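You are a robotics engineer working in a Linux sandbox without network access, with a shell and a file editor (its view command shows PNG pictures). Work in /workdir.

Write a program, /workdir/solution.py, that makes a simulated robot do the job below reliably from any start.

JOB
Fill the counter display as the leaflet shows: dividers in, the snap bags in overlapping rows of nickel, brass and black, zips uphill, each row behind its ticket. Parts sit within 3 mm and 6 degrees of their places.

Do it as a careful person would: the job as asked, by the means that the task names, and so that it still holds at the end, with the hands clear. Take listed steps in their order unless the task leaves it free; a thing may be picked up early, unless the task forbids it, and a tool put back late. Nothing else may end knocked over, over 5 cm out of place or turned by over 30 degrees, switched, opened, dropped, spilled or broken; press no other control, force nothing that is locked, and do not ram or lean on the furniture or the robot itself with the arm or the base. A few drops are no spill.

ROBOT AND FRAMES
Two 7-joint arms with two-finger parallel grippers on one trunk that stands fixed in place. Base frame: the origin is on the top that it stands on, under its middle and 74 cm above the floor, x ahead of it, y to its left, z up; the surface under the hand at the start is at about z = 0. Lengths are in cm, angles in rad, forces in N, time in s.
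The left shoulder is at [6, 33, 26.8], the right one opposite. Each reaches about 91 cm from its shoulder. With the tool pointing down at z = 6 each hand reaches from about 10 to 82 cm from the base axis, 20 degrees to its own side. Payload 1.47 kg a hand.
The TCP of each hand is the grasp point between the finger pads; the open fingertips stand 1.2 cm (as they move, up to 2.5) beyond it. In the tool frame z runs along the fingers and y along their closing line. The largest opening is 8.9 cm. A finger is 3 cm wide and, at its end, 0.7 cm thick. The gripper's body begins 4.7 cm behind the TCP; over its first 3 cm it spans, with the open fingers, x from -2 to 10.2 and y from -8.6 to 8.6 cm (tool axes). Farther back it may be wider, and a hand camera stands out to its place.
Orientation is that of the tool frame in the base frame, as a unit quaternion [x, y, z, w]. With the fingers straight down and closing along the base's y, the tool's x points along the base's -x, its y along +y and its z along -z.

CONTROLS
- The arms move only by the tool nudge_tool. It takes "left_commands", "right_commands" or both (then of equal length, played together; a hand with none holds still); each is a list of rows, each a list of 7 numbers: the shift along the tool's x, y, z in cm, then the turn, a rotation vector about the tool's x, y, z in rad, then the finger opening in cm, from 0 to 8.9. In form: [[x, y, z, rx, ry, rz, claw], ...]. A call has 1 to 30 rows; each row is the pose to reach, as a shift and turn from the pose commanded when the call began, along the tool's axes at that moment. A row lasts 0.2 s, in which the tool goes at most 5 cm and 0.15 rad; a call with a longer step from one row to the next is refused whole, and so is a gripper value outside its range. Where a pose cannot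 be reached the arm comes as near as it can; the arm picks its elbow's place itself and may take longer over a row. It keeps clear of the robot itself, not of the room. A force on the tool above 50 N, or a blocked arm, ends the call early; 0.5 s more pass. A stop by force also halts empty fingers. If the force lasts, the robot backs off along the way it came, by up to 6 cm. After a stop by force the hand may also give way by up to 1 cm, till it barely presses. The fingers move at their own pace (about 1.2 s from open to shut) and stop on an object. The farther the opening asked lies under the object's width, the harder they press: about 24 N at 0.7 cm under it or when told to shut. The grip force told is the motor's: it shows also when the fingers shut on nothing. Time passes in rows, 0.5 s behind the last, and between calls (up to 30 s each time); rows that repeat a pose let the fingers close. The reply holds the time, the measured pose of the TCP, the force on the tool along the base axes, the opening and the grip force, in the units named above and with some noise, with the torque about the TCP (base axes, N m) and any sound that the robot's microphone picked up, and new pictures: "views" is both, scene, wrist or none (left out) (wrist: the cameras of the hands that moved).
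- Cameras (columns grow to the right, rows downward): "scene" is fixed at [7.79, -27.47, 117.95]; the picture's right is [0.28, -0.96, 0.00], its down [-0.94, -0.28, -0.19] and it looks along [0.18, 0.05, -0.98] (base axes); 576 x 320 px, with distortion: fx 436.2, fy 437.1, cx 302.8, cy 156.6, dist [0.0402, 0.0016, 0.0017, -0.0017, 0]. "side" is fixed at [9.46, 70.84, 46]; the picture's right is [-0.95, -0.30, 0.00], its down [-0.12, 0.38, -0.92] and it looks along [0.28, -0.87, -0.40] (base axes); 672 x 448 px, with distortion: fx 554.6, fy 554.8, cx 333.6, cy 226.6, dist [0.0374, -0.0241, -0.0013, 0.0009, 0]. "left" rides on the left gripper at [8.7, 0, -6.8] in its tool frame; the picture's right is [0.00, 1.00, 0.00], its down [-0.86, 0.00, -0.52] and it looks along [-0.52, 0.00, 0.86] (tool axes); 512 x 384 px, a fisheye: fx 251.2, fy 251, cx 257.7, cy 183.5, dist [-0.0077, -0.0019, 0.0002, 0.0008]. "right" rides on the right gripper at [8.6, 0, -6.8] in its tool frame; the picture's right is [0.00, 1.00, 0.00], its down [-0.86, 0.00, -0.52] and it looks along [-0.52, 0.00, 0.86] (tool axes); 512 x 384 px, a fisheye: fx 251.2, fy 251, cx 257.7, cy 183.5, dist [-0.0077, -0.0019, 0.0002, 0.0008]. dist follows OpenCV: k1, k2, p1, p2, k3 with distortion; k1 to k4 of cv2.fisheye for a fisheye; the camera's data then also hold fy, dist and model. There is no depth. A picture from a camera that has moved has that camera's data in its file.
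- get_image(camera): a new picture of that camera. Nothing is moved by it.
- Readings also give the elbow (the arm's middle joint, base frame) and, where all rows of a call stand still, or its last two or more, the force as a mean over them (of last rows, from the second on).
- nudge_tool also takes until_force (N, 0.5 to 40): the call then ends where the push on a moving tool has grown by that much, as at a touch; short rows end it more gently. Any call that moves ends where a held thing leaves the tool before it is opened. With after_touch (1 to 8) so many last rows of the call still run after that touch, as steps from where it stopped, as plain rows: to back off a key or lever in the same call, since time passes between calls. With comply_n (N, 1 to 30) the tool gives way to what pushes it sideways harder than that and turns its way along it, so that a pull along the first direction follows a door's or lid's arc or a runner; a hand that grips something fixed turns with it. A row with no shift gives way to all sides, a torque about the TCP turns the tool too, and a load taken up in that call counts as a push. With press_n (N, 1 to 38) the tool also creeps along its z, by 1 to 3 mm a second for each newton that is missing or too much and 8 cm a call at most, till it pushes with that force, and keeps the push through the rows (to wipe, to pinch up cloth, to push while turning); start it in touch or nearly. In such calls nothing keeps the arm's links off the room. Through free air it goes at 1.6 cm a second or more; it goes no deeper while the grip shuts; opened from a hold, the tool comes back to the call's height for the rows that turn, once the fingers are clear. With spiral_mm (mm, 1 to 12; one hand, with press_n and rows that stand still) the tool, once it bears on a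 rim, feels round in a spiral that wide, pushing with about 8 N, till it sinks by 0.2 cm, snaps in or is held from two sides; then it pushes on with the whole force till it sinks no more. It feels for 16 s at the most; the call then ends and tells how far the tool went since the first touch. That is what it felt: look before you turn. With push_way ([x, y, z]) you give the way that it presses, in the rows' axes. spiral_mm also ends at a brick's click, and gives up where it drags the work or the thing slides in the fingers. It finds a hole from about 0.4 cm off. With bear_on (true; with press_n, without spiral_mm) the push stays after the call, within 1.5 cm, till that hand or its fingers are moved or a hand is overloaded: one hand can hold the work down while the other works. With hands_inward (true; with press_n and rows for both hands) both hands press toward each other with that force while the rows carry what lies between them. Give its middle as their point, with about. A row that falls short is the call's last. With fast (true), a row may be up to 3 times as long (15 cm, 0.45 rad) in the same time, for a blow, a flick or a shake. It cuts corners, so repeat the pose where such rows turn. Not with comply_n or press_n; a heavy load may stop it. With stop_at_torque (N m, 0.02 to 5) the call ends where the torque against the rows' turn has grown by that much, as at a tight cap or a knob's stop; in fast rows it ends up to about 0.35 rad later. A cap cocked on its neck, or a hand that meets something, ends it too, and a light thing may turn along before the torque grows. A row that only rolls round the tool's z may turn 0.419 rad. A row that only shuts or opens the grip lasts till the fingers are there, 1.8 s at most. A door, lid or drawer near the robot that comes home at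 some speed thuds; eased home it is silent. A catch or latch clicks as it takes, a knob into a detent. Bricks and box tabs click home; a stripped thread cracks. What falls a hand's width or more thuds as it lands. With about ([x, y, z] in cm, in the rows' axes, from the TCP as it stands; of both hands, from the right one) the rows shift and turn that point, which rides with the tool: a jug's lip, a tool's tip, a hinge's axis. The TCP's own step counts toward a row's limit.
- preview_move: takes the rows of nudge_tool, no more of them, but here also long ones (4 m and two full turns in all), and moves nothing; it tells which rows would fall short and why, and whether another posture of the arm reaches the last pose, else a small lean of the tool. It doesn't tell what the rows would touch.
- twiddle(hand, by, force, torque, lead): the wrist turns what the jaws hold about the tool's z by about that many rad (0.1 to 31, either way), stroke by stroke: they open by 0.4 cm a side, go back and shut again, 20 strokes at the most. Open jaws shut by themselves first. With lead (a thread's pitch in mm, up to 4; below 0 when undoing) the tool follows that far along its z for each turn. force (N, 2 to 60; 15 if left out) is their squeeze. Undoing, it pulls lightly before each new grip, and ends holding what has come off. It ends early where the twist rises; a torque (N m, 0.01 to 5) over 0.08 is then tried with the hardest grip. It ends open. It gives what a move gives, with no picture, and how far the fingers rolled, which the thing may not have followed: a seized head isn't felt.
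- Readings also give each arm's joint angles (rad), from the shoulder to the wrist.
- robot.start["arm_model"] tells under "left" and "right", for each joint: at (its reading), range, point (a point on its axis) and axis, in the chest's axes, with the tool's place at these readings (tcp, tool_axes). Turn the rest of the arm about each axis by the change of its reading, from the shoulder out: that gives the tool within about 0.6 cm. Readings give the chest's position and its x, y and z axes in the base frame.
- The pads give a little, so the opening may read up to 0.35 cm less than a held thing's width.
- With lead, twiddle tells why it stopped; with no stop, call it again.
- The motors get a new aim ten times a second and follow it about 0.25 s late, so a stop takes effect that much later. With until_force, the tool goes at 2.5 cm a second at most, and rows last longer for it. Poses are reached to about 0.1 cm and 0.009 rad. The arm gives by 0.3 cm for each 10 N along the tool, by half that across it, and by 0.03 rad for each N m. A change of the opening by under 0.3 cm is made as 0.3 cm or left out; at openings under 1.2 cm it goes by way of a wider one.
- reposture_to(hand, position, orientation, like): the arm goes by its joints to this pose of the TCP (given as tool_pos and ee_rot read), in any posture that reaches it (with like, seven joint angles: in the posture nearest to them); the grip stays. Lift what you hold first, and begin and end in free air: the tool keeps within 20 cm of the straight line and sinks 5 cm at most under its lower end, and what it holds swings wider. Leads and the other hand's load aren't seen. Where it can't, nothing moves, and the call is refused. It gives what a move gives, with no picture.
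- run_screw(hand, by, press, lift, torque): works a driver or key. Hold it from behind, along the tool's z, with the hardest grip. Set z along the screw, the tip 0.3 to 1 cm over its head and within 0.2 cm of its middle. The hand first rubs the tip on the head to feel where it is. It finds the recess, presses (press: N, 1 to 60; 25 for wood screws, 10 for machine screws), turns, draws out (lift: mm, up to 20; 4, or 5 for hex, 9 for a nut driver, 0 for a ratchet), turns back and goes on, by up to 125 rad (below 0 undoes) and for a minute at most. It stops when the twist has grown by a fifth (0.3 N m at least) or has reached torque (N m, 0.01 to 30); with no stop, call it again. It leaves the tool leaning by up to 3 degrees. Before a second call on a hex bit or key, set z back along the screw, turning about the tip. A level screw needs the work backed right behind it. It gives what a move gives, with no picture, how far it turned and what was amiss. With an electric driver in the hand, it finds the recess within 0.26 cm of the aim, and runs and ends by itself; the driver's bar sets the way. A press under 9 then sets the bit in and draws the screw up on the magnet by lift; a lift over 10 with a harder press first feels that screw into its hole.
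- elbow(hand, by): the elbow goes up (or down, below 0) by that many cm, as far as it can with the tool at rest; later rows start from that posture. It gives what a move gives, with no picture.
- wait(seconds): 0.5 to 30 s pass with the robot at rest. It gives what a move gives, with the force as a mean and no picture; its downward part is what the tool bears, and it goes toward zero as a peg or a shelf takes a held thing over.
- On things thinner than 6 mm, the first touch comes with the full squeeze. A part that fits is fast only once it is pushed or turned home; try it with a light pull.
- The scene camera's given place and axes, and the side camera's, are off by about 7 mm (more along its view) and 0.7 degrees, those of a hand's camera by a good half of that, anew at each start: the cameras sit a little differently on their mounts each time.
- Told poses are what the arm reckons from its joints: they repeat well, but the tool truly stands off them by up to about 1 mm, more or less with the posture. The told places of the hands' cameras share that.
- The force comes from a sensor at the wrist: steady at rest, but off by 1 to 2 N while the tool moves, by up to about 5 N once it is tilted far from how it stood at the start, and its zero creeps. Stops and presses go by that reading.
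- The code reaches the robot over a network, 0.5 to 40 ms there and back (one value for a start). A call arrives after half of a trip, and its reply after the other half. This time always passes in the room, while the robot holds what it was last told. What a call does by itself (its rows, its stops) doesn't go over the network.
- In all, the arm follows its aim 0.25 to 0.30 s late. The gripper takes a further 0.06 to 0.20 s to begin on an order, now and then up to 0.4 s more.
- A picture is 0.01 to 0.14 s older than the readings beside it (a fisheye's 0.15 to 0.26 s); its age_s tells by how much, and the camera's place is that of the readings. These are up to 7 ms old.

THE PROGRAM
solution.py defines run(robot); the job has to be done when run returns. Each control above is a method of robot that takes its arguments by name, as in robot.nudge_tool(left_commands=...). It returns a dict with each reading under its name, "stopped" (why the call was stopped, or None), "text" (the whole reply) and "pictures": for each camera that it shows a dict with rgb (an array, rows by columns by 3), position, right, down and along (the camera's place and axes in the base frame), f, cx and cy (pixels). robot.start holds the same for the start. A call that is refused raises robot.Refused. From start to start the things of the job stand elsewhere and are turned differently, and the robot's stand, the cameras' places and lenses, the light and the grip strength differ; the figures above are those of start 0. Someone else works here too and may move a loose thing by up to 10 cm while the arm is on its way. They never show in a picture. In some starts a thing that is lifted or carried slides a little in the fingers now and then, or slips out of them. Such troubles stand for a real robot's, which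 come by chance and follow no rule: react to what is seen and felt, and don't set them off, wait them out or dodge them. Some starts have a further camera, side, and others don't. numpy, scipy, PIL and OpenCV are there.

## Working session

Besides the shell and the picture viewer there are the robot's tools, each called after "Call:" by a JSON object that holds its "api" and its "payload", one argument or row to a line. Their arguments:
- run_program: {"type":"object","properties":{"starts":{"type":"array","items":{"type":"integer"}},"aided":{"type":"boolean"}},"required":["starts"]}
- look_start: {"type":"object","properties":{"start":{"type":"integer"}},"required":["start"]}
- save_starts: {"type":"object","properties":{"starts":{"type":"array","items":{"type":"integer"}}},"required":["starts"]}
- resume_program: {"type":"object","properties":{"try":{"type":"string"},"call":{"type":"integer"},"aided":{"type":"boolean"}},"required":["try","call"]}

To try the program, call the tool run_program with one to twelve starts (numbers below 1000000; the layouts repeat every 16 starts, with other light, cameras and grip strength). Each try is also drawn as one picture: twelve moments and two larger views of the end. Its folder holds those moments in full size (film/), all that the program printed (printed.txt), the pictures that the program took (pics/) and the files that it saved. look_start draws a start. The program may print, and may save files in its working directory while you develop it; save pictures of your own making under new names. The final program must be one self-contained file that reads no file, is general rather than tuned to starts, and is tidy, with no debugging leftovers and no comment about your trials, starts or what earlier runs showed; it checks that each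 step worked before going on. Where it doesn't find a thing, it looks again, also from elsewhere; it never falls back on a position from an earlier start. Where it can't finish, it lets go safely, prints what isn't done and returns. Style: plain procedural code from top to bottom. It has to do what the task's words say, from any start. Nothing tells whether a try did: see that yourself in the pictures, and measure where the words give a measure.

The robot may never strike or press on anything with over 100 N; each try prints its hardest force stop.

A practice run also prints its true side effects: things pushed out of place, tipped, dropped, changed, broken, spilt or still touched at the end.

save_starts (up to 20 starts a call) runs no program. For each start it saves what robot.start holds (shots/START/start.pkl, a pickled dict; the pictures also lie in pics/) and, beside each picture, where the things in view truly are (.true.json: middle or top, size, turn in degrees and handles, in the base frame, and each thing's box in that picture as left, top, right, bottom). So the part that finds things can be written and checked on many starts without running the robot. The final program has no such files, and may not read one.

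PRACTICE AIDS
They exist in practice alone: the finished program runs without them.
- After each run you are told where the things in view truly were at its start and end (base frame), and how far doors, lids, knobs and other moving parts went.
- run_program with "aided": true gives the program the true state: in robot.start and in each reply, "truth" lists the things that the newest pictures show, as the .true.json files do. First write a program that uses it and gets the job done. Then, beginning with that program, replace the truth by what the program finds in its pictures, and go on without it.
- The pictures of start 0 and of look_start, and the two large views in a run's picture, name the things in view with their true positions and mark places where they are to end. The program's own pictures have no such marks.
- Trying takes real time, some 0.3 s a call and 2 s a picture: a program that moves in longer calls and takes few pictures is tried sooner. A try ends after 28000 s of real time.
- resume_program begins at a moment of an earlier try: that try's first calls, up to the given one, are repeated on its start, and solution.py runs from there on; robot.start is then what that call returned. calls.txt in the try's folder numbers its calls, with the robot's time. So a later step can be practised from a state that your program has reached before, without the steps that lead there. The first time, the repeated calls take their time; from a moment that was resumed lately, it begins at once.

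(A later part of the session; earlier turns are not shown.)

```bash
cd /workdir/dev; cat p1_geom.py p2_arm.py
```

```text
"""Fill the counter display: dividers, three tiers of snap bags from the back, then the tickets.

Lengths are in cm and angles in rad. A pose is a pair (position, rotation matrix).
The display's frame has x to the right, y uphill and z up, seen from its ticket side.
"""
import cv2
import numpy as np
from scipy import ndimage
from scipy.optimize import least_squares, minimize
from scipy.spatial import ConvexHull
from scipy.spatial.transform import Rotation

HANDS = ('left', 'right')
FINISHES = ('nickel', 'brass', 'black')
X, Y, Z = np.eye(3)

# The display.
LANE_X = {'nickel': -8.27, 'brass': 0.0, 'black': 8.27}
SLOT_X = 4.136
SLOPE = np.arctan(0.409)
RAMP_Y = (-9.36, -3.53, 2.30, 11.05)
STRIP_Y = (-4.02, 1.83, 10.40)
FLOOR_Z = 0.4
POCKET_Y, POCKET_Z = -10.64, 1.54


# ---------------------------------------------------------------- geometry

def turn(axis, angle):
    x, y, z = axis
    k = np.array([[0, -z, y], [z, 0, -x], [-y, x, 0]])
    return np.eye(3) + np.sin(angle) * k + (1 - np.cos(angle)) * k @ k


def rotvec(rot):
    return Rotation.from_matrix(rot).as_rotvec()


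def rotmat(vector):
    angle = np.linalg.norm(vector)
    return turn(vector / angle, angle) if angle > 1e-12 else np.eye(3)


def wrap(angle, period=2 * np.pi):
    return (angle + period / 2) % period - period / 2


def flat_pose(x, y, yaw, z=0.0):
    return np.array([x, y, z], float), turn(Z, yaw)


def yaw_of(rot):
    return np.arctan2(rot[1, 0], rot[0, 0])


def apply(pose, points):
    return np.asarray(points, float) @ pose[1].T + pose[0]


def chain(first, second):
    return apply(first, second[0]), first[1] @ second[1]


def invert(pose):
    return -pose[0] @ pose[1], pose[1].T


def shifted(pose, shift):
    return pose[0] + shift, pose[1]


def apart(a, b):
    return np.hypot(a[0] - b[0], a[1] - b[1])


def tool_down(heading, pitch=0.0):
    """Fingers down, the camera looking toward heading; pitch swings the fingers that way too."""
    return turn(Z, heading) @ turn(Y, -pitch) @ np.diag([-1.0, 1.0, -1.0])


def corners(xs, ys, zs):
    return np.array([[x, y, z] for x in xs for y in ys for z in zs], float)


def solid(points):
    """The planes of the convex hull of the points."""
    return np.unique(ConvexHull(points).equations.round(6), axis=0)


def placed(pose, planes):
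    normals = planes[:, :3] @ pose[1].T
    return np.c_[normals, planes[:, 3] - normals @ pose[0]]


def clearance(points, solids):
    return min([(points @ s[:, :3].T + s[:, 3]).max(-1).min() for s in solids], default=99.0)


def hidden(eye, points, solids):
    """Which points have one of the solids between them and the eye."""
    way = eye - points
    reach = np.linalg.norm(way, axis=-1)
    way = way / reach[..., None]
    out = np.zeros(points.shape[:-1], bool)
    for s in solids:
        rate = way @ s[:, :3].T
        rate = np.where(np.abs(rate) < 1e-9, 1e-9, rate)
        t = -(points @ s[:, :3].T + s[:, 3]) / rate
        enter = np.maximum(np.where(rate < 0, t, -1e9).max(-1), 0)
        leave = np.minimum(np.where(rate > 0, t, 1e9).min(-1), reach)
        out |= leave > enter + 0.06
    return out


# ---------------------------------------------------------------- arms

CARRY_FLOOR = 7.5
HIGH = 33.0
# Posture families: the joint that is held, its value, a seed for the wrist's bend, and a cost.
FAMILIES = ((2, 0.0, 1.2, 0.0), (4, 2.5, -0.7, 0.5), (4, -2.5, -0.7, 0.5), (2, 0.7, 1.2, 0.7), (2, -0.7, 1.2, 0.7),
            (4, 2.0, -0.9, 1.0), (4, -2.0, -0.9, 1.0), (4, 2.85, -0.5, 0.6), (4, -2.85, -0.5, 0.6))


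class Unfinished(Exception):
    """A step can't be carried out as things stand."""


def read_arm(start, hand):
    model = start['arm_model'][hand]
    chest = np.array(start['chest position'], float), np.array(start['chest axes'], float).T
    axes = np.array(model['axis']) @ chest[1].T
    tool = apply(chest, model['tcp']), Rotation.from_matrix(chest[1] @ np.array(model['tool_axes']).T).as_matrix()
    points = apply(chest, model['point'])
    return {'zero': np.array(model['at']), 'range': np.array(model['range']), 'points': points, 'tool': tool,
            'axes': axes / np.linalg.norm(axes, axis=1)[:, None], 'base': points[0] * [1, 1, 0]}


def forward(arm, joints):
    rot, shift = np.eye(3), np.zeros(3)
    points, axes = np.zeros((7, 3)), np.zeros((7, 3))
    for i in range(7):
        points[i], axes[i] = rot @ arm['points'][i] + shift, rot @ arm['axes'][i]
        rot = rot @ turn(arm['axes'][i], joints[i] - arm['zero'][i])
        shift = points[i] - rot @ arm['points'][i]
    return chain((shift, rot), arm['tool']), points, axes


def inverse(arm, pose, seed, held_joint):
    """Joints that reach the pose from the seed with one joint held, or None."""
    joints = np.array(seed, float)
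    free = [i for i in range(7) if i != held_joint]
    for _ in range(30):
        (p, rot), points, axes = forward(arm, joints)
        miss = np.r_[(pose[0] - p) / 30, rotvec(pose[1] @ rot.T)]
        if np.abs(miss).max() < 3e-4:
            joints[[0, 2, 4, 6]] = wrap(joints[[0, 2, 4, 6]])
            return joints
        jac = np.r_[np.cross(axes, p - points).T / 30, axes.T][:, free]
        step = np.linalg.solve(jac.T @ jac + 1e-4 * np.eye(6), jac.T @ miss)
        joints[free] += step * min(1, 0.4 / np.abs(step).max())
    return None


def family_seed(arm, pose, family):
    joint, value, bend, _ = family
    wrist = pose[0] - 22 * pose[1][:, 2] - arm['base']
    seed = np.array([0, -0.6 + np.hypot(*wrist[:2]) / 45, 0, 3.4 - np.hypot(*wrist[:2]) / 32, 0, bend, 0])
    seed[joint] = value
    now = forward(arm, seed)[0][0] - arm['base']
    seed[0] = wrap(np.arctan2(wrist[1], wrist[0]) - np.arctan2(now[1], now[0])) * np.sign(arm['axes'][0][2])
    rest = forward(arm, seed)[0][1].T @ pose[1]
    seed[6] = np.arctan2(rest[1, 0] - rest[0, 1], rest[0, 0] + rest[1, 1])
    seed[6] *= np.sign(arm['axes'][6] @ arm['tool'][1][:, 2])
    return seed


def strain(arm, joints):
    """How near a posture is to a joint's end or to a singular pose; inf where it is unusable."""
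    if joints is None:
        return np.inf
    margin = np.minimum(joints - arm['range'][:, 0], arm['range'][:, 1] - joints)
    if margin.min() < 0.04 or joints[3] < 0.6 or joints[1] < -1.35 or abs(joints[0]) > 2.3:
        return np.inf
    return (3 * np.exp(-margin / 0.07).sum() + 4 * np.exp(-(joints[5] / 0.27) ** 2)
            + 3 * np.exp(-(joints[3] - 0.6) / 0.15) + 2 * max(0, -joints[1] - 0.9))


def fingertip(gap):
    """How far the fingertips stand beyond the TCP at this opening."""
    return np.sqrt(5.5 ** 2 - (gap / 2 - 0.894) ** 2) - 3.0


def hand_points(gap):
    """Points on the outside of the fingers, knuckles, body, camera and wrist, in the tool's frame."""
    g, tip = gap / 2, fingertip(gap)
    rings = [(1.5, g + 0.75, tip), (1.5, g + 0.9, tip - 2.5), (1.7, g + 1.6, tip - 4.3), (1.3, g + 4.1, tip - 6.1),
             (2.2, 5.6, -4.7), (3.6, 6.0, -9), (4, 4, -15), (4.5, 4.5, -21), (5.5, 5.5, -27)]
    points = [corners((-a, 0, a), (-b, b), (z,)) for a, b, z in rings]
    camera = [corners((x,), (-1.9, 1.9), (z,)) for x, z in ((7.3, -7.5), (10.1, -5.9), (11.7, -8.5))]
    return np.vstack(points + camera + [corners((-4.5, 4.5), (0,), (-15, -21, -27))])


def stand_solids(st):
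    """The camera post between the arms and the arms' own columns."""
    ring = np.array([[np.cos(a), np.sin(a), 0] for a in np.arange(8) * np.pi / 4])
    columns = [solid(np.r_[st['arms'][h]['base'] + 6.3 * ring, st['arms'][h]['base'] + 5 * ring + 33 * Z])
               for h in HANDS]
    return columns + [solid(np.r_[5.3 * ring, 5.3 * ring + 6 * Z]), solid(corners((-11, 8.5), (-3, 3), (8, 12.5))),
                      solid(np.r_[2.5 * ring, 2.5 * ring + [-14, 0, 65]])]


def tall_solids(st):
    return st['stand'] + st['leaflets']


def postures(st, hand, poses, gap, solids):
    """Postures that take the hand through the poses with local moves, as (cost, joints at the first, held joint)."""
    arm = st['arms'][hand]
    room = min(clearance(apply(pose, hand_points(gap)), solids) for pose in poses)
    if room < 0 or any(apart(pose[0] - 24 * pose[1][:, 2], arm['base']) > 73 for pose in poses):
        return []
    found = []
    for family in FAMILIES:
        if len(found) >= 2 and family[3] > min(f[0] for f in found):
            continue
        path = [inverse(arm, poses[0], family_seed(arm, poses[0], family), family[0])]
        for pose in poses[1:]:
            path.append(None if path[-1] is None else inverse(arm, pose, path[-1], family[0]))
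        cost = max(strain(arm, joints) for joints in path)
        if cost < np.inf and np.ptp(path, axis=0).max() < 1.3:
            found.append((cost + family[3], path[0], family[0]))
    return sorted([(cost + 2 * np.exp(-room / 0.7), q, j) for cost, q, j in found], key=lambda f: f[0])


def joints_now(st, hand):
    return np.array(st['now'][hand + '_joint angles'])


def pose_now(st, hand):
    now = st['now']
    return np.array(now[hand + '_tool_pos'], float), Rotation.from_quat(now[hand + '_ee_rot']).as_matrix()


def effort(a, b):
    return 0.12 * np.abs(a - b).max() + 0.05 * np.abs(a - b).sum()


def slide(st, hand, pose, step=3.0, gap=None, **guard):
    """Move the tool straight to the pose. Returns why the move was stopped, or None."""
    if gap is not None:
        st['gap'][hand] = float(gap)
    while True:
        start = st['aim'][hand]
        shift, rot = chain(invert(start), pose)
        spin = rotvec(rot)
        count = int(np.ceil(max(1, np.linalg.norm(shift) / step, np.linalg.norm(spin) / min(0.12, step * 0.15))))
        parts = np.arange(1, min(count, 30) + 1) / count
        rows = [[*map(float, np.r_[shift, spin] * part), st['gap'][hand]] for part in parts]
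        st['now'] = st['robot'].nudge_tool(**{hand + '_commands': rows}, **guard)
        stopped, now = st['now']['stopped'], pose_now(st, hand)
        part = parts[-1]
        if stopped:
            part = apply(invert(start), now[0]) @ shift / max(shift @ shift, 1e-6) if shift @ shift > 0.01 else 0
        st['aim'][hand] = chain(start, (shift * part, rotmat(spin * part)))
        if np.linalg.norm(st['aim'][hand][0] - now[0]) > 0.6:
            st['aim'][hand] = now
            return stopped or 'fell short'
        if stopped or count <= 30:
            return stopped


def set_gap(st, hand, gap):
    """Open or shut the fingers. Returns the opening that they reach."""
    st['gap'][hand] = float(gap)
    st['now'] = st['robot'].nudge_tool(**{hand + '_commands': [[0, 0, 0, 0, 0, 0, float(gap)]]})
    return st['now'][hand + '_finger_gap']


def other(hand):
    return HANDS[1 - HANDS.index(hand)]


def swing_is_clear(st, hand, a, b, points):
    """Whether the hand and its load keep off the tall things and above the low ones between two postures."""
    arm, solids = st['arms'][hand], tall_solids(st)
    count = 4 + int(6 * np.abs(a - b).max())
    poses = [forward(arm, a + (b - a) * t)[0] for t in np.linspace(0, 1, count)]
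    clouds = [apply(pose, points) for pose in poses]
    low = np.array([cloud[:, 2].min() for cloud in clouds])
    room = np.array([clearance(cloud, solids) for cloud in clouds])
    line = np.linspace(poses[0][0], poses[-1][0], 20)
    stray = max(np.linalg.norm(line - pose[0], axis=1).min() for pose in poses)
    floor = CARRY_FLOOR if st['surveyed'] else HIGH - 5
    return (low.min() > min(floor, low[0] - 0.2, low[-1] - 0.2) and room.min() > min(2, room[0] - 0.2, room[-1] - 0.2)
            and stray < 17 and max(pose[0][2] for pose in poses) < max(poses[0][0][2], poses[-1][0][2]) + 12)


def route(st, hand, pose, goal, held_joint, points):
    """Postures that lead clear of everything from where the arm is to the goal, or None."""
    arm, here, start = st['arms'][hand], st['aim'][hand], joints_now(st, hand)
    for height in (0, 15, 21, 28, HIGH + 4):
        stops = [start]
        for t in np.linspace(0, 1, 6):
            seed = start + (goal - start) * t
            point = here[0] + (pose[0] - here[0]) * t
            point[2] = max(point[2], height)
            for joint in (held_joint, 6 - held_joint):
                joints = inverse(arm, (point, forward(arm, seed)[0][1]), seed, joint)
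                if strain(arm, joints) < np.inf and np.abs(joints - seed).max() < 1:
                    stops.append(joints)
                    break
        stops.append(goal)
        path, at = [], 0
        while at is not None and at < len(stops) - 1:
            at = next((k for k in range(len(stops) - 1, at, -1)
                       if swing_is_clear(st, hand, stops[at], stops[k], points)), None)
            path.append(at)
        if at is not None:
            return [stops[k] for k in path]
    return None


def travel(st, hand, pose, options, load=None):
    """Take the hand through free air to the pose, in the best of the given postures. Returns whether it got there."""
    robot, arm = st['robot'], st['arms'][hand]
    points = hand_points(st['now'][hand + '_finger_gap'])
    if load is not None:
        points = np.vstack([points, load])
    for _, goal, held_joint in sorted(options, key=lambda o: o[0] + effort(o[1], joints_now(st, hand)))[:4]:
        for joints in route(st, hand, pose, goal, held_joint, points) or []:
            stop = pose if joints is goal else forward(arm, joints)[0]
            try:
                st['now'] = robot.reposture_to(hand=hand, position=stop[0].tolist(), like=joints.tolist(),
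                                               orientation=Rotation.from_matrix(stop[1]).as_quat().tolist())
            except robot.Refused:
                break
            arrived = np.linalg.norm(pose_now(st, hand)[0] - stop[0]) < 0.6 and not st['now']['stopped']
            st['aim'][hand] = stop if arrived else pose_now(st, hand)
            if not arrived:
                return False
            if joints is goal:
                return True
    return False


def go(st, hand, pose, load=None):
    return travel(st, hand, pose, postures(st, hand, [pose], st['now'][hand + '_finger_gap'], tall_solids(st)), load)


def rise(st, hand, height):
    here = st['aim'][hand]
    if here[0][2] < height - 0.2:
        slide(st, hand, shifted(here, (height - here[0][2]) * Z))


def park(st, hand):
    """Swing an arm out to its own side, above everything on the table."""
    if st['parked'][hand]:
        return
    base = st['arms'][hand]['base']
    side = np.sign(base[1])
    rise(st, hand, 12)
    spot = base + [16, 32 * side, HIGH]
    tries = [(spot, tool_down(side * heading)) for heading in (0, -1.5, 3, -3)]
    options = [(o[0] + effort(o[1], joints_now(st, hand)), pose, o) for pose in tries
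               for o in postures(st, hand, [pose], 8.9, tall_solids(st))[:1]]
    st['parked'][hand] = any(travel(st, hand, pose, [o]) for _, pose, o in sorted(options, key=lambda o: o[0]))


def take_over(st, hand):
    park(st, other(hand))
    st['parked'][hand] = False
```

```bash
cd /workdir/dev; cat p3_cam.py dbg.py e5.py cam.py edgefit.py fitdisp.py
```

```text
# ---------------------------------------------------------------- cameras

def make_view(picture):
    axes = Rotation.from_matrix(np.stack([picture['right'], picture['down'], picture['along']], 1)).as_matrix()
    camera = np.array(picture['position'], float), axes
    return {'rgb': np.ascontiguousarray(picture['rgb']), 'told': camera, 'camera': camera, 'hand': None,
            'focal': np.array([picture['f'], picture.get('fy', picture['f'])]),
            'centre': np.array([picture['cx'], picture['cy']]), 'fisheye': picture.get('model') == 'fisheye',
            'dist': np.r_[picture.get('dist', []), np.zeros(5)]}


def remount(view, mount):
    """Apply a hand camera's mounting error (shift and turn in its own axes) to a view."""
    view['camera'] = chain(view['told'], (mount[:3], rotmat(mount[3:])))
    return view


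def hand_view(st, hand, picture):
    view = make_view(picture)
    view.update(hand=hand, gap=st['now'][hand + '_finger_gap'], tool=chain(view['told'], invert(st['lens'][hand])))
    return remount(view, st['mount'][hand])


def snap(st, hand):
    """A picture from a hand's camera, once the arm has come to rest."""
    st['now'] = st['robot'].wait(seconds=0.5)
    return hand_view(st, hand, st['robot'].get_image(camera=hand)['pictures'][hand])


def project(view, points):
    q = (points - view['camera'][0]) @ view['camera'][1]
    k = view['dist']
    if view['fisheye']:
        r = np.hypot(q[..., 0], q[..., 1]) + 1e-12
        angle = np.arctan2(r, q[..., 2])
        a2 = angle * angle
        xy = q[..., :2] * (angle * (1 + a2 * (k[0] + a2 * (k[1] + a2 * (k[2] + a2 * k[3])))) / r)[..., None]
    else:
        a, b = (np.clip(q[..., i] / np.maximum(q[..., 2], 1e-3), -1.2, 1.2) for i in (0, 1))
        r2 = a * a + b * b
        s = 1 + r2 * (k[0] + r2 * (k[1] + r2 * k[4]))
        xy = np.stack([a * s + 2 * k[2] * a * b + k[3] * (r2 + 2 * a * a),
                       b * s + k[2] * (r2 + 2 * b * b) + 2 * k[3] * a * b], -1)
    return view['centre'] + view['focal'] * xy


def sample(image, pixels, fill=0):
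    pixels = np.asarray(pixels, np.float32)
    flat = pixels.reshape(-1, pixels.shape[-2], 2)
    out = cv2.remap(image, flat[..., 0], flat[..., 1], cv2.INTER_LINEAR, borderValue=fill)
    return out.reshape(pixels.shape[:-1] + image.shape[2:])


def open_pixels(view):
    """1 where the picture shows the room, 0 outside the lens's circle and where the hand itself is."""
    if 'open' not in view:
        height, width = view['rgb'].shape[:2]
        mask = np.zeros((height, width), np.uint8)
        mask[2:-2, 2:-2] = 1
        if view['hand']:
            rows, cols = np.mgrid[:height, :width]
            mask[np.hypot(cols - width / 2, rows - height / 2) > 0.485 * width] = 0
            g, tip = view['gap'] / 2, fingertip(view['gap'])
            parts = [corners((-2, 0, 2.4), np.linspace(-6, 6, 7), (-4.4, -7))]
            for side in (-1, 1):
                parts.append(corners((-1.8, 1.9), (side * (g - 0.15), side * (g + 1.05)), (tip + 0.15, tip - 6)))
                parts.append(np.r_[corners((-1.8, 2.1), (side * (g - 0.6), side * (g + 1.8)), (tip - 3.7, tip - 7)),
                                   corners((-1.5, 1.8), (side * (g + 5),), (tip - 5.6, tip - 8))])
            for part in parts:
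                outline = project(view, apply(view['tool'], part)).astype(np.float32)
                cv2.fillConvexPoly(mask, cv2.convexHull(outline).round().astype(np.int32), 0)
        view['open'] = mask.astype(np.float32)
    return view['open']


def look_pose(st, hand, target, distance, heading, pitch):
    """The tool's pose that puts the target on the camera's axis."""
    rot = tool_down(heading, pitch)
    eye, axes = st['lens'][hand]
    return np.asarray(target, float) - rot @ (eye + distance * axes[:, 2]), rot


def look(st, hand, target, distance, headings=None, pitch=-0.45):
    """Picture the target from the easiest of the headings. Returns the view, or None."""
    headings = np.arange(8) * np.pi / 4 if headings is None else headings
    gap, here = st['now'][hand + '_finger_gap'], joints_now(st, hand)
    for lean in (pitch, pitch + 0.35, pitch + 0.7):
        options = []
        for heading in headings:
            pose = look_pose(st, hand, target, distance, heading, lean)
            pose[0][2] = max(pose[0][2], CARRY_FLOOR + 2.5 if st['surveyed'] else HIGH)
            found = postures(st, hand, [pose], gap, tall_solids(st))
            if found:
                options.append((min(o[0] + effort(o[1], here) for o in found), pose, found))
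        for _, pose, found in sorted(options, key=lambda o: o[0])[:3]:
            take_over(st, hand)
            if travel(st, hand, pose, found):
                return snap(st, hand)
    return None


def begin(robot):
    start = robot.start
    st = {'robot': robot, 'now': start, 'arms': {h: read_arm(start, h) for h in HANDS}, 'leaflets': [],
          'surveyed': False, 'parked': dict.fromkeys(HANDS, False), 'gap': dict.fromkeys(HANDS, 8.9),
          'mount': {h: np.zeros(6) for h in HANDS}}
    st['aim'] = {h: pose_now(st, h) for h in HANDS}
    st['lens'] = {h: chain(invert(st['aim'][h]), make_view(start['pictures'][h])['told']) for h in HANDS}
    st['stand'] = stand_solids(st)
    return st


import pickle, time
LOG=[]
def keep(tag,view,**kw):
    if view is not None:
        LOG.append(dict(tag=tag,view={k:v for k,v in view.items() if k in ('rgb','told','camera','hand','focal','centre','fisheye','dist','gap','tool')},**kw))
def dump(): pickle.dump(LOG,open('log.pkl','wb'))
def spy(robot):
    TR={}
    def wrapm(name):
        f=getattr(robot,name)
        def g(**k):
            try: r=f(**k)
            except robot.Refused as e:
                print('  REFUSED',name,str(e)[:200]); raise
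            if r.get('stopped') and 'as was asked' not in r['stopped']: print('  STOP',name,r.get('time_s'),r['stopped'][:200])
            if name=='get_image' and 'truth' in r: TR['last']=r['truth']
            return r
        setattr(robot,name,g)
    for n in ('nudge_tool','reposture_to','get_image'): wrapm(n)
    return TR
def run(robot):
    TR=spy(robot)
    st=begin(robot); T={}
    for t in robot.start['truth']: T.setdefault(t['name'],[]).append(t)
    d=np.array(T['counter display'][0]['centre'])
    for n,p in robot.start['pictures'].items(): keep('start_'+n,hand_view(st,n,p) if n in HANDS else make_view(p),truth=robot.start['truth'])
    for h in HANDS: rise(st,h,HIGH)
    h=min(HANDS,key=lambda h:apart(d,st['arms'][h]['base']))
    for off in ([0,0,0],[0,28,0],[5,-28,0]):
        v=look(st,h,d+off,42); keep('survey',v,truth=TR.get('last')); print('survey',v is not None,st['now']['time_s'],joints_now(st,h))
        for t in TR['last']:
            if 'leaflet' in t['name']: T[t['name']]=[t]
    st['surveyed']=True
    for n in T:
        if 'leaflet' in n:
            t=T[n][0]; st['leaflets'].append(placed(flat_pose(*t['centre'][:2],np.radians(t['yaw'])),solid(np.array([[x,y,z] for x in(-21,21) for y,z in((-9.65,0),(5,26.5),(9.65,0))]))))
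    if not st['leaflets']: st['leaflets'].append(solid(np.array([[d[0]+x,d[1]+y,z] for y in(-28,28) for x,z in((19,0),(34,26.5),(39,0))])))
    for f in FINISHES:
        for b in T[f+' snap bag']:
            c=np.array(b['centre']); a=np.radians(b['yaw']+90); c=c-1.3*np.array([np.cos(a),np.sin(a),0])
            t0=time.time()
            v=look(st,h,c,17,[a,a+np.pi]) or look(st,other(h),c,17,[a,a+np.pi]); keep('bagtop',v,truth=TR.get('last'),bag=b)
            print(f,c.round(1),v and v['hand'],st['now']['time_s'],joints_now(st,h),'real %.1f'%(time.time()-t0))
            if v is None: continue
            hd=np.arctan2(-v['tool'][1][1,0],-v['tool'][1][0,0])
            if go(st,v['hand'],(c*[1,1,0]+9*Z,tool_down(hd))): keep('bagpre',snap(st,v['hand']),truth=TR.get('last'),bag=b)
            else: print('  no pre')
    dump()
import numpy as np, cv2
def project(c,P):
    P=np.asarray(P,float)
    M=np.stack([c['right'],c['down'],c['along']])
    q=(P-np.asarray(c['position']))@M.T
    k=c['dist']
    if c['model']=='fisheye':
        r=np.hypot(q[...,0],q[...,1])+1e-12; th=np.arctan2(r,q[...,2]); t2=th*th
        s=th*(1+t2*(k[0]+t2*(k[1]+t2*(k[2]+t2*k[3]))))/r
        x,y=q[...,0]*s,q[...,1]*s
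    else:
        a,b=q[...,0]/q[...,2],q[...,1]/q[...,2]; r2=a*a+b*b; s=1+r2*(k[0]+r2*(k[1]+r2*k[4]))
        x=a*s+2*k[2]*a*b+k[3]*(r2+2*a*a); y=b*s+k[2]*(r2+2*b*b)+2*k[3]*a*b
    return np.stack([c['cx']+c['f']*x,c['cy']+c['fy']*y],-1)
def plane(c,o,u,v,ur,vr,res):
    # image with columns along u, rows along -v
    a=np.arange(ur[0],ur[1],res); b=np.arange(vr[1],vr[0],-res)
    P=np.asarray(o,float)+a[None,:,None]*np.asarray(u,float)+b[:,None,None]*np.asarray(v,float)
    m=project(c,P).astype(np.float32)
    return cv2.remap(c['rgb'],m[...,0],m[...,1],cv2.INTER_CUBIC)
def save(n,im): cv2.imwrite('/workdir/v/'+n+'.png',np.ascontiguousarray(im[...,::-1]))
def tile(ims,nc):
    h=max(i.shape[0] for i in ims); w=max(i.shape[1] for i in ims)
    W=np.zeros((h*((len(ims)+nc-1)//nc),w*nc,3),np.uint8)
    for k,i in enumerate(ims):
        if i.ndim==2: i=np.repeat(i[...,None],3,2)
        W[k//nc*h:k//nc*h+i.shape[0],k%nc*w:k%nc*w+i.shape[1]]=i
    return W
def up(im,f): return cv2.resize(im,None,fx=f,fy=f,interpolation=cv2.INTER_CUBIC)
def ray(c,px):
    px=np.asarray(px,float)
    x=(px[...,0]-c['cx'])/c['f']; y=(px[...,1]-c['cy'])/c['fy']; k=c['dist']
    rd=np.hypot(x,y)+1e-12; th=rd.copy()
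    for _ in range(6):
        t2=th*th; th=rd/(1+t2*(k[0]+t2*(k[1]+t2*(k[2]+t2*k[3]))))
    q=np.stack([np.sin(th)*x/rd,np.sin(th)*y/rd,np.cos(th)],-1)
    return q@np.stack([c['right'],c['down'],c['along']])
def grid(im,ur,vr,res,step=1.0,col=(255,255,0)):
    im=np.ascontiguousarray(im).copy()
    for a in np.arange(np.ceil(ur[0]/step)*step,ur[1],step):
        x=int(round((a-ur[0])/res)); cv2.line(im,(x,0),(x,8),col,1); cv2.putText(im,'%g'%a,(x-8,22),0,0.4,col,1)
        for b in np.arange(np.ceil(vr[0]/step)*step,vr[1],step):
            y=int(round((vr[1]-b)/res)); cv2.circle(im,(x,y),1,(255,0,0),-1)
    for b in np.arange(np.ceil(vr[0]/step)*step,vr[1],step):
        y=int(round((vr[1]-b)/res)); cv2.line(im,(0,y),(8,y),col,1); cv2.putText(im,'%g'%b,(10,y+4),0,0.4,col,1)
    return im
def frame(yaw):
    a=np.radians(yaw); return np.array([np.cos(a),np.sin(a),0]),np.array([-np.sin(a),np.cos(a),0]),np.array([0,0,1.])
import numpy as np, cv2
from cam import *
from scipy.spatial.transform import Rotation as Rot
from scipy.optimize import least_squares
def box(x0,x1,y0,y1,z0,z1):
    return np.r_[np.eye(3),-np.eye(3)],np.array([x1,y1,z1,-x0,-y0,-z0],float)
def hidden(eye,P,solids):
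    d=eye-P; d=d/np.linalg.norm(d,axis=-1,keepdims=True); out=np.zeros(P.shape[:-1],bool)
    for n,o in solids:
        den=d@n.T; num=o-P@n.T
        den=np.where(np.abs(den)<1e-9,1e-9,den); t=num/den
        t0=np.where(den<0,t,-1e9).max(-1); t1=np.where(den>0,t,1e9).min(-1)
        out|=(t1>np.maximum(t0,0.0)+0.06)
    return out
def hand_solids(gap):
    g=gap/2
    return [box(-2,1.9,g-0.3,g+1.6,-6,2.6 if gap<7 else 1.7),box(-2,1.9,-g-1.6,-g+0.3,-6,2.6 if gap<7 else 1.7),box(-2,2,g-0.3,g+5,-6,-1),box(-2,2,-g-5,-g+0.3,-6,-1),box(-5,4,-9,9,-20,-4.9)]
def chans(rgb):
    f=cv2.GaussianBlur(rgb.astype(np.float32),(0,0),0.6)
    s=f.sum(2)
    return np.dstack([np.sqrt(s/765), (f[...,2]-f[...,0])/(s+120)])
def adj(c,Rt,cal,dv=np.zeros(6)):
    c=dict(c); W=Rot.from_rotvec(dv[3:]).as_matrix()@Rt@Rot.from_rotvec(cal[3:]).as_matrix()@Rt.T
    c['position']=c['position']+Rt@cal[:3]+dv[:3]
    M=Rot.from_matrix(np.stack([c['right'],c['down'],c['along']],1)).as_matrix()
    c['right'],c['down'],c['along']=(W@M).T
    return c
def measure(c,ch,A,B,N,chan,hw,reach):
    """N points to the brighter side for steps; hw>0: dark band of that half width along N, hw<0 bright band"""
    a,b=project(c,A),project(c,B); M=(A+B)/2; m=project(c,M)
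    t=b-a; L=np.linalg.norm(t,axis=1); n=np.c_[-t[:,1],t[:,0]]/(L[:,None]+1e-9)
    sc=((project(c,M+0.1*N)-m)*n).sum(1)/0.1; n*=np.sign(sc)[:,None]; w=np.maximum(np.abs(sc*hw),0.9)
    pts=project(c,A[:,None]+np.linspace(0,1,7)[None,:,None]*(B-A)[:,None])
    s=np.arange(-reach,reach+0.01,0.25)
    def prof(off):
        q=(pts[:,:,None,:]+(s[None,None,:]+off[:,None,None])[...,None]*n[:,None,None,:]).astype(np.float32).reshape(len(A),-1,2)
        v=cv2.remap(ch,q[...,0],q[...,1],cv2.INTER_CUBIC).reshape(len(A),7,len(s),-1).mean(1)
        return v[np.arange(len(A)),:,chan]
    one=np.ones(len(A))
    step=prof(one)-prof(-one)
    band=(prof(w+1)-prof(w-1)+prof(-w-1)-prof(-w+1))/2*np.sign(hw)[:,None]
    r=np.where((hw==0)[:,None],step,band)
    k=np.argmax(r,1); ok=(k>0)&(k<len(s)-1); k=np.clip(k,1,len(s)-2); i=np.arange(len(A))
    y0,y1,y2=r[i,k-1],r[i,k],r[i,k+1]
    off=s[k]+0.25*np.clip((y0-y2)/(2*(y0-2*y1+y2)-1e-9),-1,1)
    H,Wd=ch.shape[:2]
    ok&=(y1>0.025)&(L>3)&(m[:,0]>6)&(m[:,0]<Wd-7)&(m[:,1]>5)&(m[:,1]<H-6)&(np.hypot(m[:,0]-c['cx'],m[:,1]-c['cy'])<245)&(np.abs(sc)>3)
    return m+off[:,None]*n,n,ok,y1
from edgefit import *
import pickle,sys
P0=dict(W=12.5,hw=3.1,yb=11.35,hb=4.6,yf=-9.55,yp=-11.35,sx=4.1,sl=0.404,z0=0.4,y0=-9.25,y1=-3.4,y2=2.45,s0=-4.0,s1=1.85,s2=10.25,py=-10.5,ph=1.5,px=8.2,pl=3.05,sw=0.22,pw=0.17,e0=-3.5,e1=2.35,e2=10.9,t=0.3,Wb=12.5,yf2=-9.25,pf=-11.2)
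def model(p):
    E=[]
    def add(a,b,n,ch,hw,tag,k=None):
        a,b=np.array(a,float),np.array(b,float)
        for i in range(k): E.append((a+(b-a)*i/k,a+(b-a)*(i+1)/k,np.array(n,float),ch,hw,tag))
    ys=[p['y0'],p['y1'],p['y2']]; z=lambda k,y:p['z0']+(y-ys[k])*p['sl']
    for sg in(-1,1):
        for k,(ya,yb,n) in enumerate([(-7,-3.9,3),(-1.2,1.9,3),(4.6,10.2,5)]):
            add([sg*p['sx'],ya,z(k,ya)],[sg*p['sx'],yb,z(k,yb)],[1,0,0],0,p['sw'],'slot',n)
        add([sg*p['W'],-9,p['hw']],[sg*p['W'],8,p['hw']],[-sg,0,0],1,0,'sidetop%d'%sg,10)
        add([sg*p['Wb'],-9,0],[sg*p['Wb'],11,0],[0,0,1],1,0,'sidebot%d'%sg,10)
        add([sg*(p['W']-p['t']),-8.5,p['hw']],[sg*(p['W']-p['t']),-5.5,p['hw']],[sg,0,0],0,0,'sidein',2)
        add([sg*(p['W']-p['t']),-2.5,p['hw']],[sg*(p['W']-p['t']),0,p['hw']],[sg,0,0],0,0,'sidein',2)
        add([sg*(p['W']-p['t']),3.5,p['hw']],[sg*(p['W']-p['t']),6.5,p['hw']],[sg,0,0],0,0,'sidein',2)
    for l in(-1,0,1):
        for k in range(3):
            y=p['s%d'%k]; add([l*8.2-3.3,y,z(k,y)],[l*8.2+3.3,y,z(k,y)],[0,-0.93,-0.37],0,0,'strip%d'%k,4)
            y=p['e%d'%k]; add([l*8.2-3.3,y,z(k,y)],[l*8.2+3.3,y,z(k,y)],[0,0.93,0.37],1,0,'stripe%d'%k,4)
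        add([l*p['px']-2.6,p['py'],p['ph']],[l*p['px']+2.6,p['py'],p['ph']],[0,1,0],0,p['pw'],'pocket',4)
        for sg in(-1,1):
            add([l*p['px']+sg*p['pl'],p['py']-0.15,p['ph']],[l*p['px']+sg*p['pl'],p['py']+0.15,p['ph']],[sg,0,0],0,0,'pend',1)
        add([l*p['px']-3,p['pf'],p['ph']],[l*p['px']+3,p['pf'],p['ph']],[0,1,0],1,0,'ptop',4)
    add([-12,p['yb'],p['hb']],[12,p['yb'],p['hb']],[0,-1,0],1,0,'backtop',12)
    add([-12,p['yb'],0],[12,p['yb'],0],[0,0,1],1,0,'backbot',12)
    add([-12,p['yp'],0],[12,p['yp'],0],[0,0,1],1,0,'frontbot',12)
    add([-12,p['yf2'],p['hw']],[12,p['yf2'],p['hw']],[0,-1,0],0,0,'frontin',12)
    add([-12,p['yf'],p['hw']],[12,p['yf'],p['hw']],[0,1,0],0,0,'frontout',12)
    return [np.array(x) for x in zip(*E)]
def solids(p):
    S=[box(-12.45,12.45,-11.3,11.3,0,0.35),box(-12.45,12.45,11.05,11.3,0,4.55),box(-12.45,12.45,p['yf']+.05,p['yf2']-.05,0,p['hw']-.05),box(-12.45,-12.25,-9.5,11.3,0,p['hw']-.05),box(12.25,12.45,-9.5,11.3,0,p['hw']-.05)]
    ys=[p['y0'],p['y1'],p['y2'],11.05]
    for k in range(3):
        n,o=box(-12.2,12.2,ys[k],ys[k+1],0,9); n[2]=[0,-p['sl'],1]; o[2]=p['z0']-ys[k]*p['sl']-0.05; S.append((n,o))
    return S
def facing(tag,e,p):
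    ok=np.ones(len(tag),bool)
    ok[tag=='sidetop1']=e[0]<11; ok[tag=='sidetop-1']=e[0]>-11
    ok[tag=='sidebot1']=e[0]>14; ok[tag=='sidebot-1']=e[0]<-14
    ok[tag=='backtop']=e[1]<10; ok[tag=='backbot']=e[1]>13; ok[tag=='frontbot']=e[1]<-14; ok[tag=='ptop']=e[1]>-8
    ok[tag=='frontin']=e[1]>-7; ok[tag=='frontout']=e[1]<-12
    return ok
if __name__=='__main__':
    L=[r for t,h,r in pickle.load(open('../runs/004_start8/log.pkl','rb')) if t=='disp']
    names=[k for k in P0 if k not in('sw','pw','z0')]
    p=dict(P0); cal=np.zeros(6); dp=np.array([36.7,-20.9,np.radians(-91),0]); dv=np.zeros((len(L),6))
    for r in L: r['c']=r['pictures']['right']; r['ch']=chans(r['c']['rgb'])
    def T(dp): return Rot.from_euler('z',dp[2]).as_matrix(),np.array([dp[0],dp[1],dp[3]])
    for it,reach in enumerate([8,6,4,3,2.5,2,2]):
        A,B,N,ch,hw,tag=model(p); R,o=T(dp); obs=[]
        for i,r in enumerate(L):
            c=adj(r['c'],r['pose'][1],cal,dv[i]); e=(c['position']-o)@R
            m,n,ok,st=measure(c,r['ch'],A@R.T+o,B@R.T+o,N@R.T,ch,hw,reach)
            M=(A+B)/2; tp,Rt=r['pose']
            ok&=facing(tag,e,p)&~hidden(e,M,solids(p))&~hidden((c['position']-tp)@Rt,(M@R.T+o-tp)@Rt,hand_solids(8.9))
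            if it<2: ok&=np.array([t[:4] in('slot','pock','back') or t[:5] in('sidet','sideb') or t in('strip0','strip1','strip2','frontbot') for t in tag])
            obs.append((m[ok],n[ok],ok))
        x0=np.r_[cal,dp,[p[k] for k in names],dv.ravel()]
        def unpack(x): return x[:6],x[6:10],{**P0,**dict(zip(names,x[10:10+len(names)]))},x[10+len(names):].reshape(-1,6)
        cache={}
        def res(x,parts=False):
            cal,dp,p,dv=unpack(x); key=x[10:10+len(names)].tobytes()
            if key not in cache: A,B=model(p)[:2]; cache[key]=(A+B)/2
            R,o=T(dp); M=cache[key]@R.T+o; out=[]
            for i,r in enumerate(L):
                m,n,ok=obs[i]; out.append(((project(adj(r['c'],r['pose'][1],cal,dv[i]),M[ok])-m)*n).sum(1))
            if parts: return out
            e=np.concatenate(out); k=reach/5; e=np.sign(e)*np.sqrt(np.log1p((e/k)**2))*k/0.3
            return np.r_[e,(dv[:,:3]/0.02).ravel(),(dv[:,3:]/0.0007).ravel(),(x[10:10+len(names)]-[P0[k] for k in names])/(0.3 if it>0 else 0.02),(p['yb']+p['yp'])/0.001,dp[3]/0.1]
        x=least_squares(res,x0,x_scale='jac',max_nfev=8).x
        cal,dp,p,dv=unpack(x); out=res(x,True); e=np.concatenate(out)
        print(it,len(e),'med',np.median(np.abs(e)).round(3),cal.round(3),dp.round(3),np.degrees(dp[2]).round(2))
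    print({k:round(float(v),3) for k,v in p.items()}); print(dv.std(0).round(4))
    tg=np.concatenate([tag[o[2]] for o in obs])
    print({str(t):(int((tg==t).sum()),round(float(np.median(np.abs(e[tg==t]))),2)) for t in sorted(set(tg))})
    pickle.dump((cal,dp,p,dv),open('fit8.pkl','wb'))
```

```bash
cd /workdir; cat runs/007_start24/printed.txt; echo ======; cat runs/007_start19/printed.txt; cat runs/007_start19/calls.txt | head -80; cat v/truth.txt | cut -c1-260 | head -60
```

```text
survey True 9.2 [ 0.688 -0.3   -0.021  2.03  -0.358  1.693  2.246]
survey True 11.9 [ 1.108  0.192  0.03   1.508 -0.424  1.602  1.948]
survey True 15.1 [-0.157 -0.106 -0.012  1.843 -0.365  1.672  2.203]
nickel [17.  -1.4  0.9] right 22.2 [ 0.494  0.03   0.466  2.409  0.38   1.04  -2.517] real 10.9
nickel [39.6  8.2  0.9] right 29.0 [ 0.737  0.764  0.047  1.292  0.175  1.485 -2.695] real 7.6
nickel [ 17.3 -57.2   0.9] right 38.3 [-1.55  -0.501 -0.007  2.941  0.62   0.84  -2.094] real 9.9
brass [12.9 17.6  0.9] right 48.3 [ 1.279  0.576 -0.037  1.618  0.354  1.292 -2.489] real 11.0
  REFUSED reposture_to it found no way there; nothing moved
  REFUSED reposture_to it found no way there; nothing moved
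  no pre
brass [36.2 -2.8  0.9] right 55.9 [ 0.621  0.393  0.009  1.894  0.236  1.251 -2.719] real 7.5
  REFUSED reposture_to it found no way there; nothing moved
brass [ 16.5 -30.7   0.9] right 67.2 [ 1.691 -0.784 -1.194  2.782  2.491 -1.049 -1.991] real 14.1
  REFUSED reposture_to it found no way there; nothing moved
  REFUSED reposture_to it found no way there; nothing moved
  no pre
black [24.2 10.4  0.9] right 73.0 [ 0.906  0.367  0.045  1.958  0.424  1.087 -2.334] real 9.2
black [42.1 19.8  0.9] right 79.2 [ 0.768  0.894  0.019  1.107  0.414  1.335 -2.08 ] real 7.7
black [ 23.2 -47.7   0.9] right 88.2 [ 0.579 -0.52  -1.     2.71   2.459 -0.745 -2.534] real 10.8
======
survey True 8.8 [-0.586 -0.241  0.003  1.955 -0.244  1.805  2.55 ]
survey True 12.7 [-0.977  0.133  0.009  1.628 -0.457  1.323  1.489]
survey True 16.5 [ 0.653 -0.876 -0.016  2.482 -0.463  1.477  1.461]
nickel [17.7 74.7  0.9] left 20.1 [-1.028  0.319 -0.049  2.016 -0.354  1.136  2.475] real 7.3
nickel [31.8 82.3  0.9] left 27.6 [-0.853  0.737 -0.084  1.358 -0.279  1.372  2.402] real 7.6
  REFUSED reposture_to it found no way there; nothing moved
  REFUSED reposture_to it found no way there; nothing moved
  REFUSED reposture_to it found no way there; nothing moved
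nickel [ 6.4 20.9  0.9] None 48.6 [-1.107e+00 -4.080e-01 -3.000e-03  2.147e+00  2.000e-03  1.403e+00
 -1.253e+00] real 26.2
brass [10.8 94.3  0.9] left 54.5 [-1.342  0.452 -0.014  1.901 -0.649  0.663  1.552] real 11.2
brass [32.8 74.5  0.9] left 63.9 [-0.778  0.483 -0.016  1.768 -0.368  1.201  2.414] real 11.4
  REFUSED reposture_to it found no way there; nothing moved
  REFUSED reposture_to it found no way there; nothing moved
  REFUSED reposture_to it found no way there; nothing moved
  REFUSED reposture_to it found no way there; nothing moved
  REFUSED reposture_to it found no way there; nothing moved
  REFUSED reposture_to it found no way there; nothing moved
  REFUSED reposture_to it found no way there; nothing moved
  REFUSED reposture_to it found no way there; nothing moved
  REFUSED reposture_to it found no way there; nothing moved
  REFUSED reposture_to it found no way there; nothing moved
brass [18.5 35.8  0.9] None 80.3 [-1.091 -0.412 -0.01   2.15  -0.009  1.401  2.044] real 22.6
black [13.8 83.1  0.9] left 83.5 [-1.169  0.396 -0.021  1.923 -0.494  1.028  2.189] real 7.0
black [43.2 91.7  0.9] left 93.1 [-1.127  0.658  0.007  1.588  0.564  0.691 -1.314] real 11.7
  REFUSED reposture_to it found no way there; nothing moved
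  REFUSED reposture_to it found no way there; nothing moved
  REFUSED reposture_to it found no way there; nothing moved
  REFUSED reposture_to it found no way there; nothing moved
  REFUSED reposture_to it found no way there; nothing moved
  REFUSED reposture_to it found no way there; nothing moved
  REFUSED reposture_to it found no way there; nothing moved
  REFUSED reposture_to it found no way there; nothing moved
  REFUSED reposture_to it found no way there; nothing moved
black [16.8 26.6  0.9] None 114.7 [-1.077 -0.412 -0.023  2.15  -0.012  1.403  0.543] real 29.6
1 1.2 s nudge_tool
2 2.3 s nudge_tool
3 4.6 s reposture_to
4 5.8 s reposture_to
5 7.8 s reposture_to
6 8.8 s wait
7 8.8 s get_image
8 11.7 s reposture_to
9 12.7 s wait
10 12.7 s get_image
11 15.5 s reposture_to
12 16.5 s wait
13 16.5 s get_image
14 19.1 s reposture_to
15 20.1 s wait
16 20.2 s get_image
17 22.0 s reposture_to
18 22.9 s reposture_to
19 24.0 s wait
20 24.0 s get_image
21 26.6 s reposture_to
22 27.6 s wait
23 27.6 s get_image
24 28.7 s reposture_to
25 30.5 s reposture_to
26 31.5 s wait
27 31.5 s get_image
28 36.7 s reposture_to
29 37.5 s nudge_tool
30 39.0 s reposture_to
31 40.6 s reposture_to
32 43.7 s reposture_to
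33 45.2 s reposture_to
34 48.6 s reposture_to
35 53.5 s reposture_to
36 54.5 s wait
37 54.6 s get_image
38 55.9 s reposture_to
39 56.8 s reposture_to
40 57.8 s wait
41 57.9 s get_image
42 61.4 s reposture_to
43 62.8 s reposture_to
44 63.9 s wait
45 63.9 s get_image
46 65.7 s reposture_to
47 66.6 s reposture_to
48 67.6 s wait
49 67.7 s get_image
50 71.8 s reposture_to
51 73.8 s nudge_tool
52 75.7 s reposture_to
53 78.4 s reposture_to
54 80.3 s reposture_to
55 82.5 s reposture_to
56 83.5 s wait
57 83.6 s get_image
58 84.7 s reposture_to
59 85.6 s reposture_to
60 86.6 s wait
61 86.7 s get_image
62 90.0 s reposture_to
63 92.1 s reposture_to
64 93.1 s wait
65 93.1 s get_image
66 94.4 s reposture_to
67 95.3 s reposture_to
68 96.3 s wait
69 96.3 s get_image
70 100.7 s reposture_to
71 102.9 s reposture_to
72 106.6 s reposture_to
73 109.7 s reposture_to
74 111.8 s reposture_to
75 113.0 s reposture_to
76 114.7 s reposture_to
--- 0 L [38.98, -3.86, 33.3] [0.0, 1.0, 0.0, 0.0] R [6.82, -73.05, 34.04] [0.0, 1.0, 0.0, 0.0] chest [-0.01, 0.0, 26.8] scene [  7.79 -27.47 117.95] (320, 576, 3) (384, 512, 3) 251.2 fisheye
    black snap bag [19.7, -47.9, 0.9] [5.1, 8.8, 1.7] -93.0 1 [-0.1, 1.8]
    black snap bag [20.9, 9.1, 0.9] [5.1, 8.8, 1.7] -74.0 1 [-0.1, 1.8]
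    black snap bag [44.1, 18.7, 0.9] [5.1, 8.8, 1.7] -73.0 1 [-0.1, 1.8]
    black ticket [36.5, -48.2, 2.2] [6.0, 0.2, 3.6] -98.0 0 [0.4, 4.0]
    brass snap bag [24.5, 18.8, 0.9] [5.1, 8.8, 1.7] -117.0 1 [-0.1, 1.8]
    brass snap bag [25.9, -40.8, 0.9] [5.1, 8.8, 1.7] 90.0 1 [-0.1, 1.8]
    brass snap bag [37.9, 0.6, 0.9] [5.1, 8.8, 1.7] -91.0 1 [-0.1, 1.8]
    brass ticket [37.6, -40.5, 2.2] [6.0, 0.2, 3.6] -98.0 0 [0.4, 4.0]
    counter display [28.5, -19.9, 2.3] [25.0, 22.7, 4.6] -80.0 0 [0.0, 4.6]
    counter display leaflet [58.6, -11.0, 13.3] [42.0, 19.3, 26.5] -98.0 0 [0.0, 26.5]
    nickel snap bag [15.8, -56.4, 0.9] [5.1, 8.8, 1.7] -79.0 1 [-0.1, 1.8]
    nickel snap bag [22.3, 0.0, 0.9] [5.1, 8.8, 1.7] -80.0 1 [-0.1, 1.8]
    nickel snap bag [38.5, 9.4, 0.9] [5.1, 8.8, 1.7] -94.0 1 [-0.1, 1.8]
    nickel ticket [35.4, -55.9, 2.2] [6.0, 0.2, 3.6] -98.0 0 [0.4, 4.0]
    row divider [49.6, -46.9, 2.7] [0.3, 20.0, 4.6] -22.0 0 [0.4, 5.0]
    row divider [53.0, -48.3, 2.7] [0.3, 20.0, 4.6] -22.0 0 [0.4, 5.0]
--- 1 L [46.28, -0.18, 28.92] [0.0, 1.0, 0.0, 0.0] R [36.29, -44.99, 35.17] [0.0, 1.0, 0.0, 0.001] chest [0.01, -0.02, 26.8] scene [-15.91 -33.39 141.37] (320, 576, 3) (384, 512, 3) 251.2 fisheye
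    black snap bag [21.9, -47.7, 0.9] [5.1, 8.8, 1.7] -91.0 1 [-0.1, 1.8]
    black snap bag [21.9, 10.2, 0.9] [5.1, 8.8, 1.7] -87.0 1 [-0.1, 1.8]
    black snap bag [36.7, 17.9, 0.9] [5.1, 8.8, 1.7] -17.0 1 [-0.1, 1.8]
    black ticket [33.9, -48.3, 2.2] [6.0, 0.2, 3.6] -84.0 0 [0.4, 4.0]
    brass snap bag [16.8, 17.5, 0.9] [5.1, 8.8, 1.7] -92.0 1 [-0.1, 1.8]
    brass snap bag [22.0, -40.8, 0.9] [5.1, 8.8, 1.7] -88.0 1 [-0.1, 1.8]
    brass snap bag [40.4, 0.0, 0.9] [5.1, 8.8, 1.7] -85.0 1 [-0.1, 1.8]
    brass ticket [33.0, -40.5, 2.2] [6.0, 0.2, 3.6] -84.0 0 [0.4, 4.0]
    counter display [35.8, -19.7, 2.3] [25.0, 22.7, 4.6] 19.0 0 [0.0, 4.6]
    counter display leaflet [66.0, -19.9, 13.3] [42.0, 19.3, 26.5] -86.0 0 [0.0, 26.5]
    nickel snap bag [18.9, -56.4, 0.9] [5.1, 8.8, 1.7] -98.0 1 [-0.1, 1.8]
    nickel snap bag [19.0, 0.8, 0.9] [5.1, 8.8, 1.7] -96.0 1 [-0.1, 1.8]
    nickel snap bag [37.6, 8.6, 0.9] [5.1, 8.8, 1.7] -88.0 1 [-0.1, 1.8]
    nickel ticket [34.8, -56.0, 2.2] [6.0, 0.2, 3.6] -84.0 0 [0.4, 4.0]
    row divider [45.9, -50.6, 2.7] [0.3, 20.0, 4.6] -3.0 0 [0.4, 5.0]
    row divider [49.5, -50.8, 2.7] [0.3, 20.0, 4.6] -3.0 0 [0.4, 5.0]
--- 2 L [45.88, -6.2, 22.46] [0.0, 1.0, 0.0, 0.0] R [6.83, -73.0, 32.96] [0.0, 1.0, 0.001, 0.0] chest [0.01, -0.01, 26.82] scene [  3.51 -45.28 111.96] (320, 576, 3) (384, 512, 3) 251.2 fisheye
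    black snap bag [18.6, 4.6, 0.9] [5.1, 8.8, 1.7] -75.0 1 [-0.1, 1.8]
    black snap bag [22.2, -46.1, 0.9] [5.1, 8.8, 1.7] -125.0 1 [-0.1, 1.8]
    black snap bag [37.9, 16.5, 0.9] [5.1, 8.8, 1.7] -123.0 1 [-0.1, 1.8]
    black ticket [33.4, -45.2, 2.2] [6.0, 0.2, 3.6] -86.0 0 [0.4, 4.0]
    brass snap bag [17.5, 16.5, 0.9] [5.1, 8.8, 1.7] -103.0 1 [-0.1, 1.8]
    brass snap bag [21.2, -36.8, 0.9] [5.1, 8.8, 1.7] -84.0 1 [-0.1, 1.8]
    brass snap bag [34.3, -0.7, 0.9] [5.1, 8.8, 1.7] -91.0 1 [-0.1, 1.8]
    brass ticket [33.0, -37.4, 2.2] [6.0, 0.2, 3.6] -86.0 0 [0.4, 4.0]
    counter display [35.9, -18.2, 2.3] [25.0, 22.7, 4.6] -172.0 0 [0.0, 4.6]
    counter display leaflet [64.1, -12.3, 13.3] [42.0, 19.3, 26.5] -88.0 0 [0.0, 26.5]
    nickel snap bag [14.7, -9.3, 0.9] [5.1, 8.8, 1.7] -113.0 1 [-0.1, 1.8]
    nickel snap bag [19.9, -57.7, 0.9] [5.1, 8.8, 1.7] -78.0 1 [-0.1, 1.8]
    nickel snap bag [47.1, 6.9, 0.9] [5.1, 8.8, 1.7] -98.0 1 [-0.1, 1.8]
    nickel ticket [33.9, -53.0, 2.2] [6.0, 0.2, 3.6] -86.0 0 [0.4, 4.0]
    row divider [46.1, -48.2, 2.7] [0.3, 20.0, 4.6] 31.0 0 [0.4, 5.0]
    row divider [49.2, -46.4, 2.7] [0.3, 20.0, 4.6] 31.0 0 [0.4, 5.0]
--- 3 L [6.83, 73.07, 30.39] [0.0, 1.0, 0.0, 0.0] R [46.19, 2.88, 29.82] [0.0, 1.0, 0.0, 0.0] chest [0.0, -0.01, 26.78] scene [ 29.06  20.88 151.19] (320, 576, 3) (384, 512, 3) 251.2 fisheye
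    black snap bag [15.1, 83.0, 0.9] [5.1, 8.8, 1.7] -94.0 1 [-0.1, 1.8]
    black snap bag [18.0, 26.2, 0.9] [5.1, 8.8, 1.7] -106.0 1 [-0.1, 1.8]
    black snap bag [41.9, 91.4, 0.9] [5.1, 8.8, 1.7] 102.0 1 [-0.1, 1.8]
    black snap cap [33.2, 2.4, 0.9] [2.1, 2.1, 0.9] -90.0 0 [0.4, 1.3]
    black ticket [28.5, 27.0, 2.2] [6.0, 0.2, 3.6] -90.0 0 [0.4, 4.0]
    brass snap bag [11.8, 93.4, 0.9] [5.1, 8.8, 1.7] -132.0 1 [-0.1, 1.8]
    brass snap bag [19.8, 35.7, 0.9] [5.1, 8.8, 1.7] -95.0 1 [-0.1, 1.8]
    brass snap bag [34.1, 74.3, 0.9] [5.1, 8.8, 1.7] -97.0 1 [-0.1, 1.8]
```

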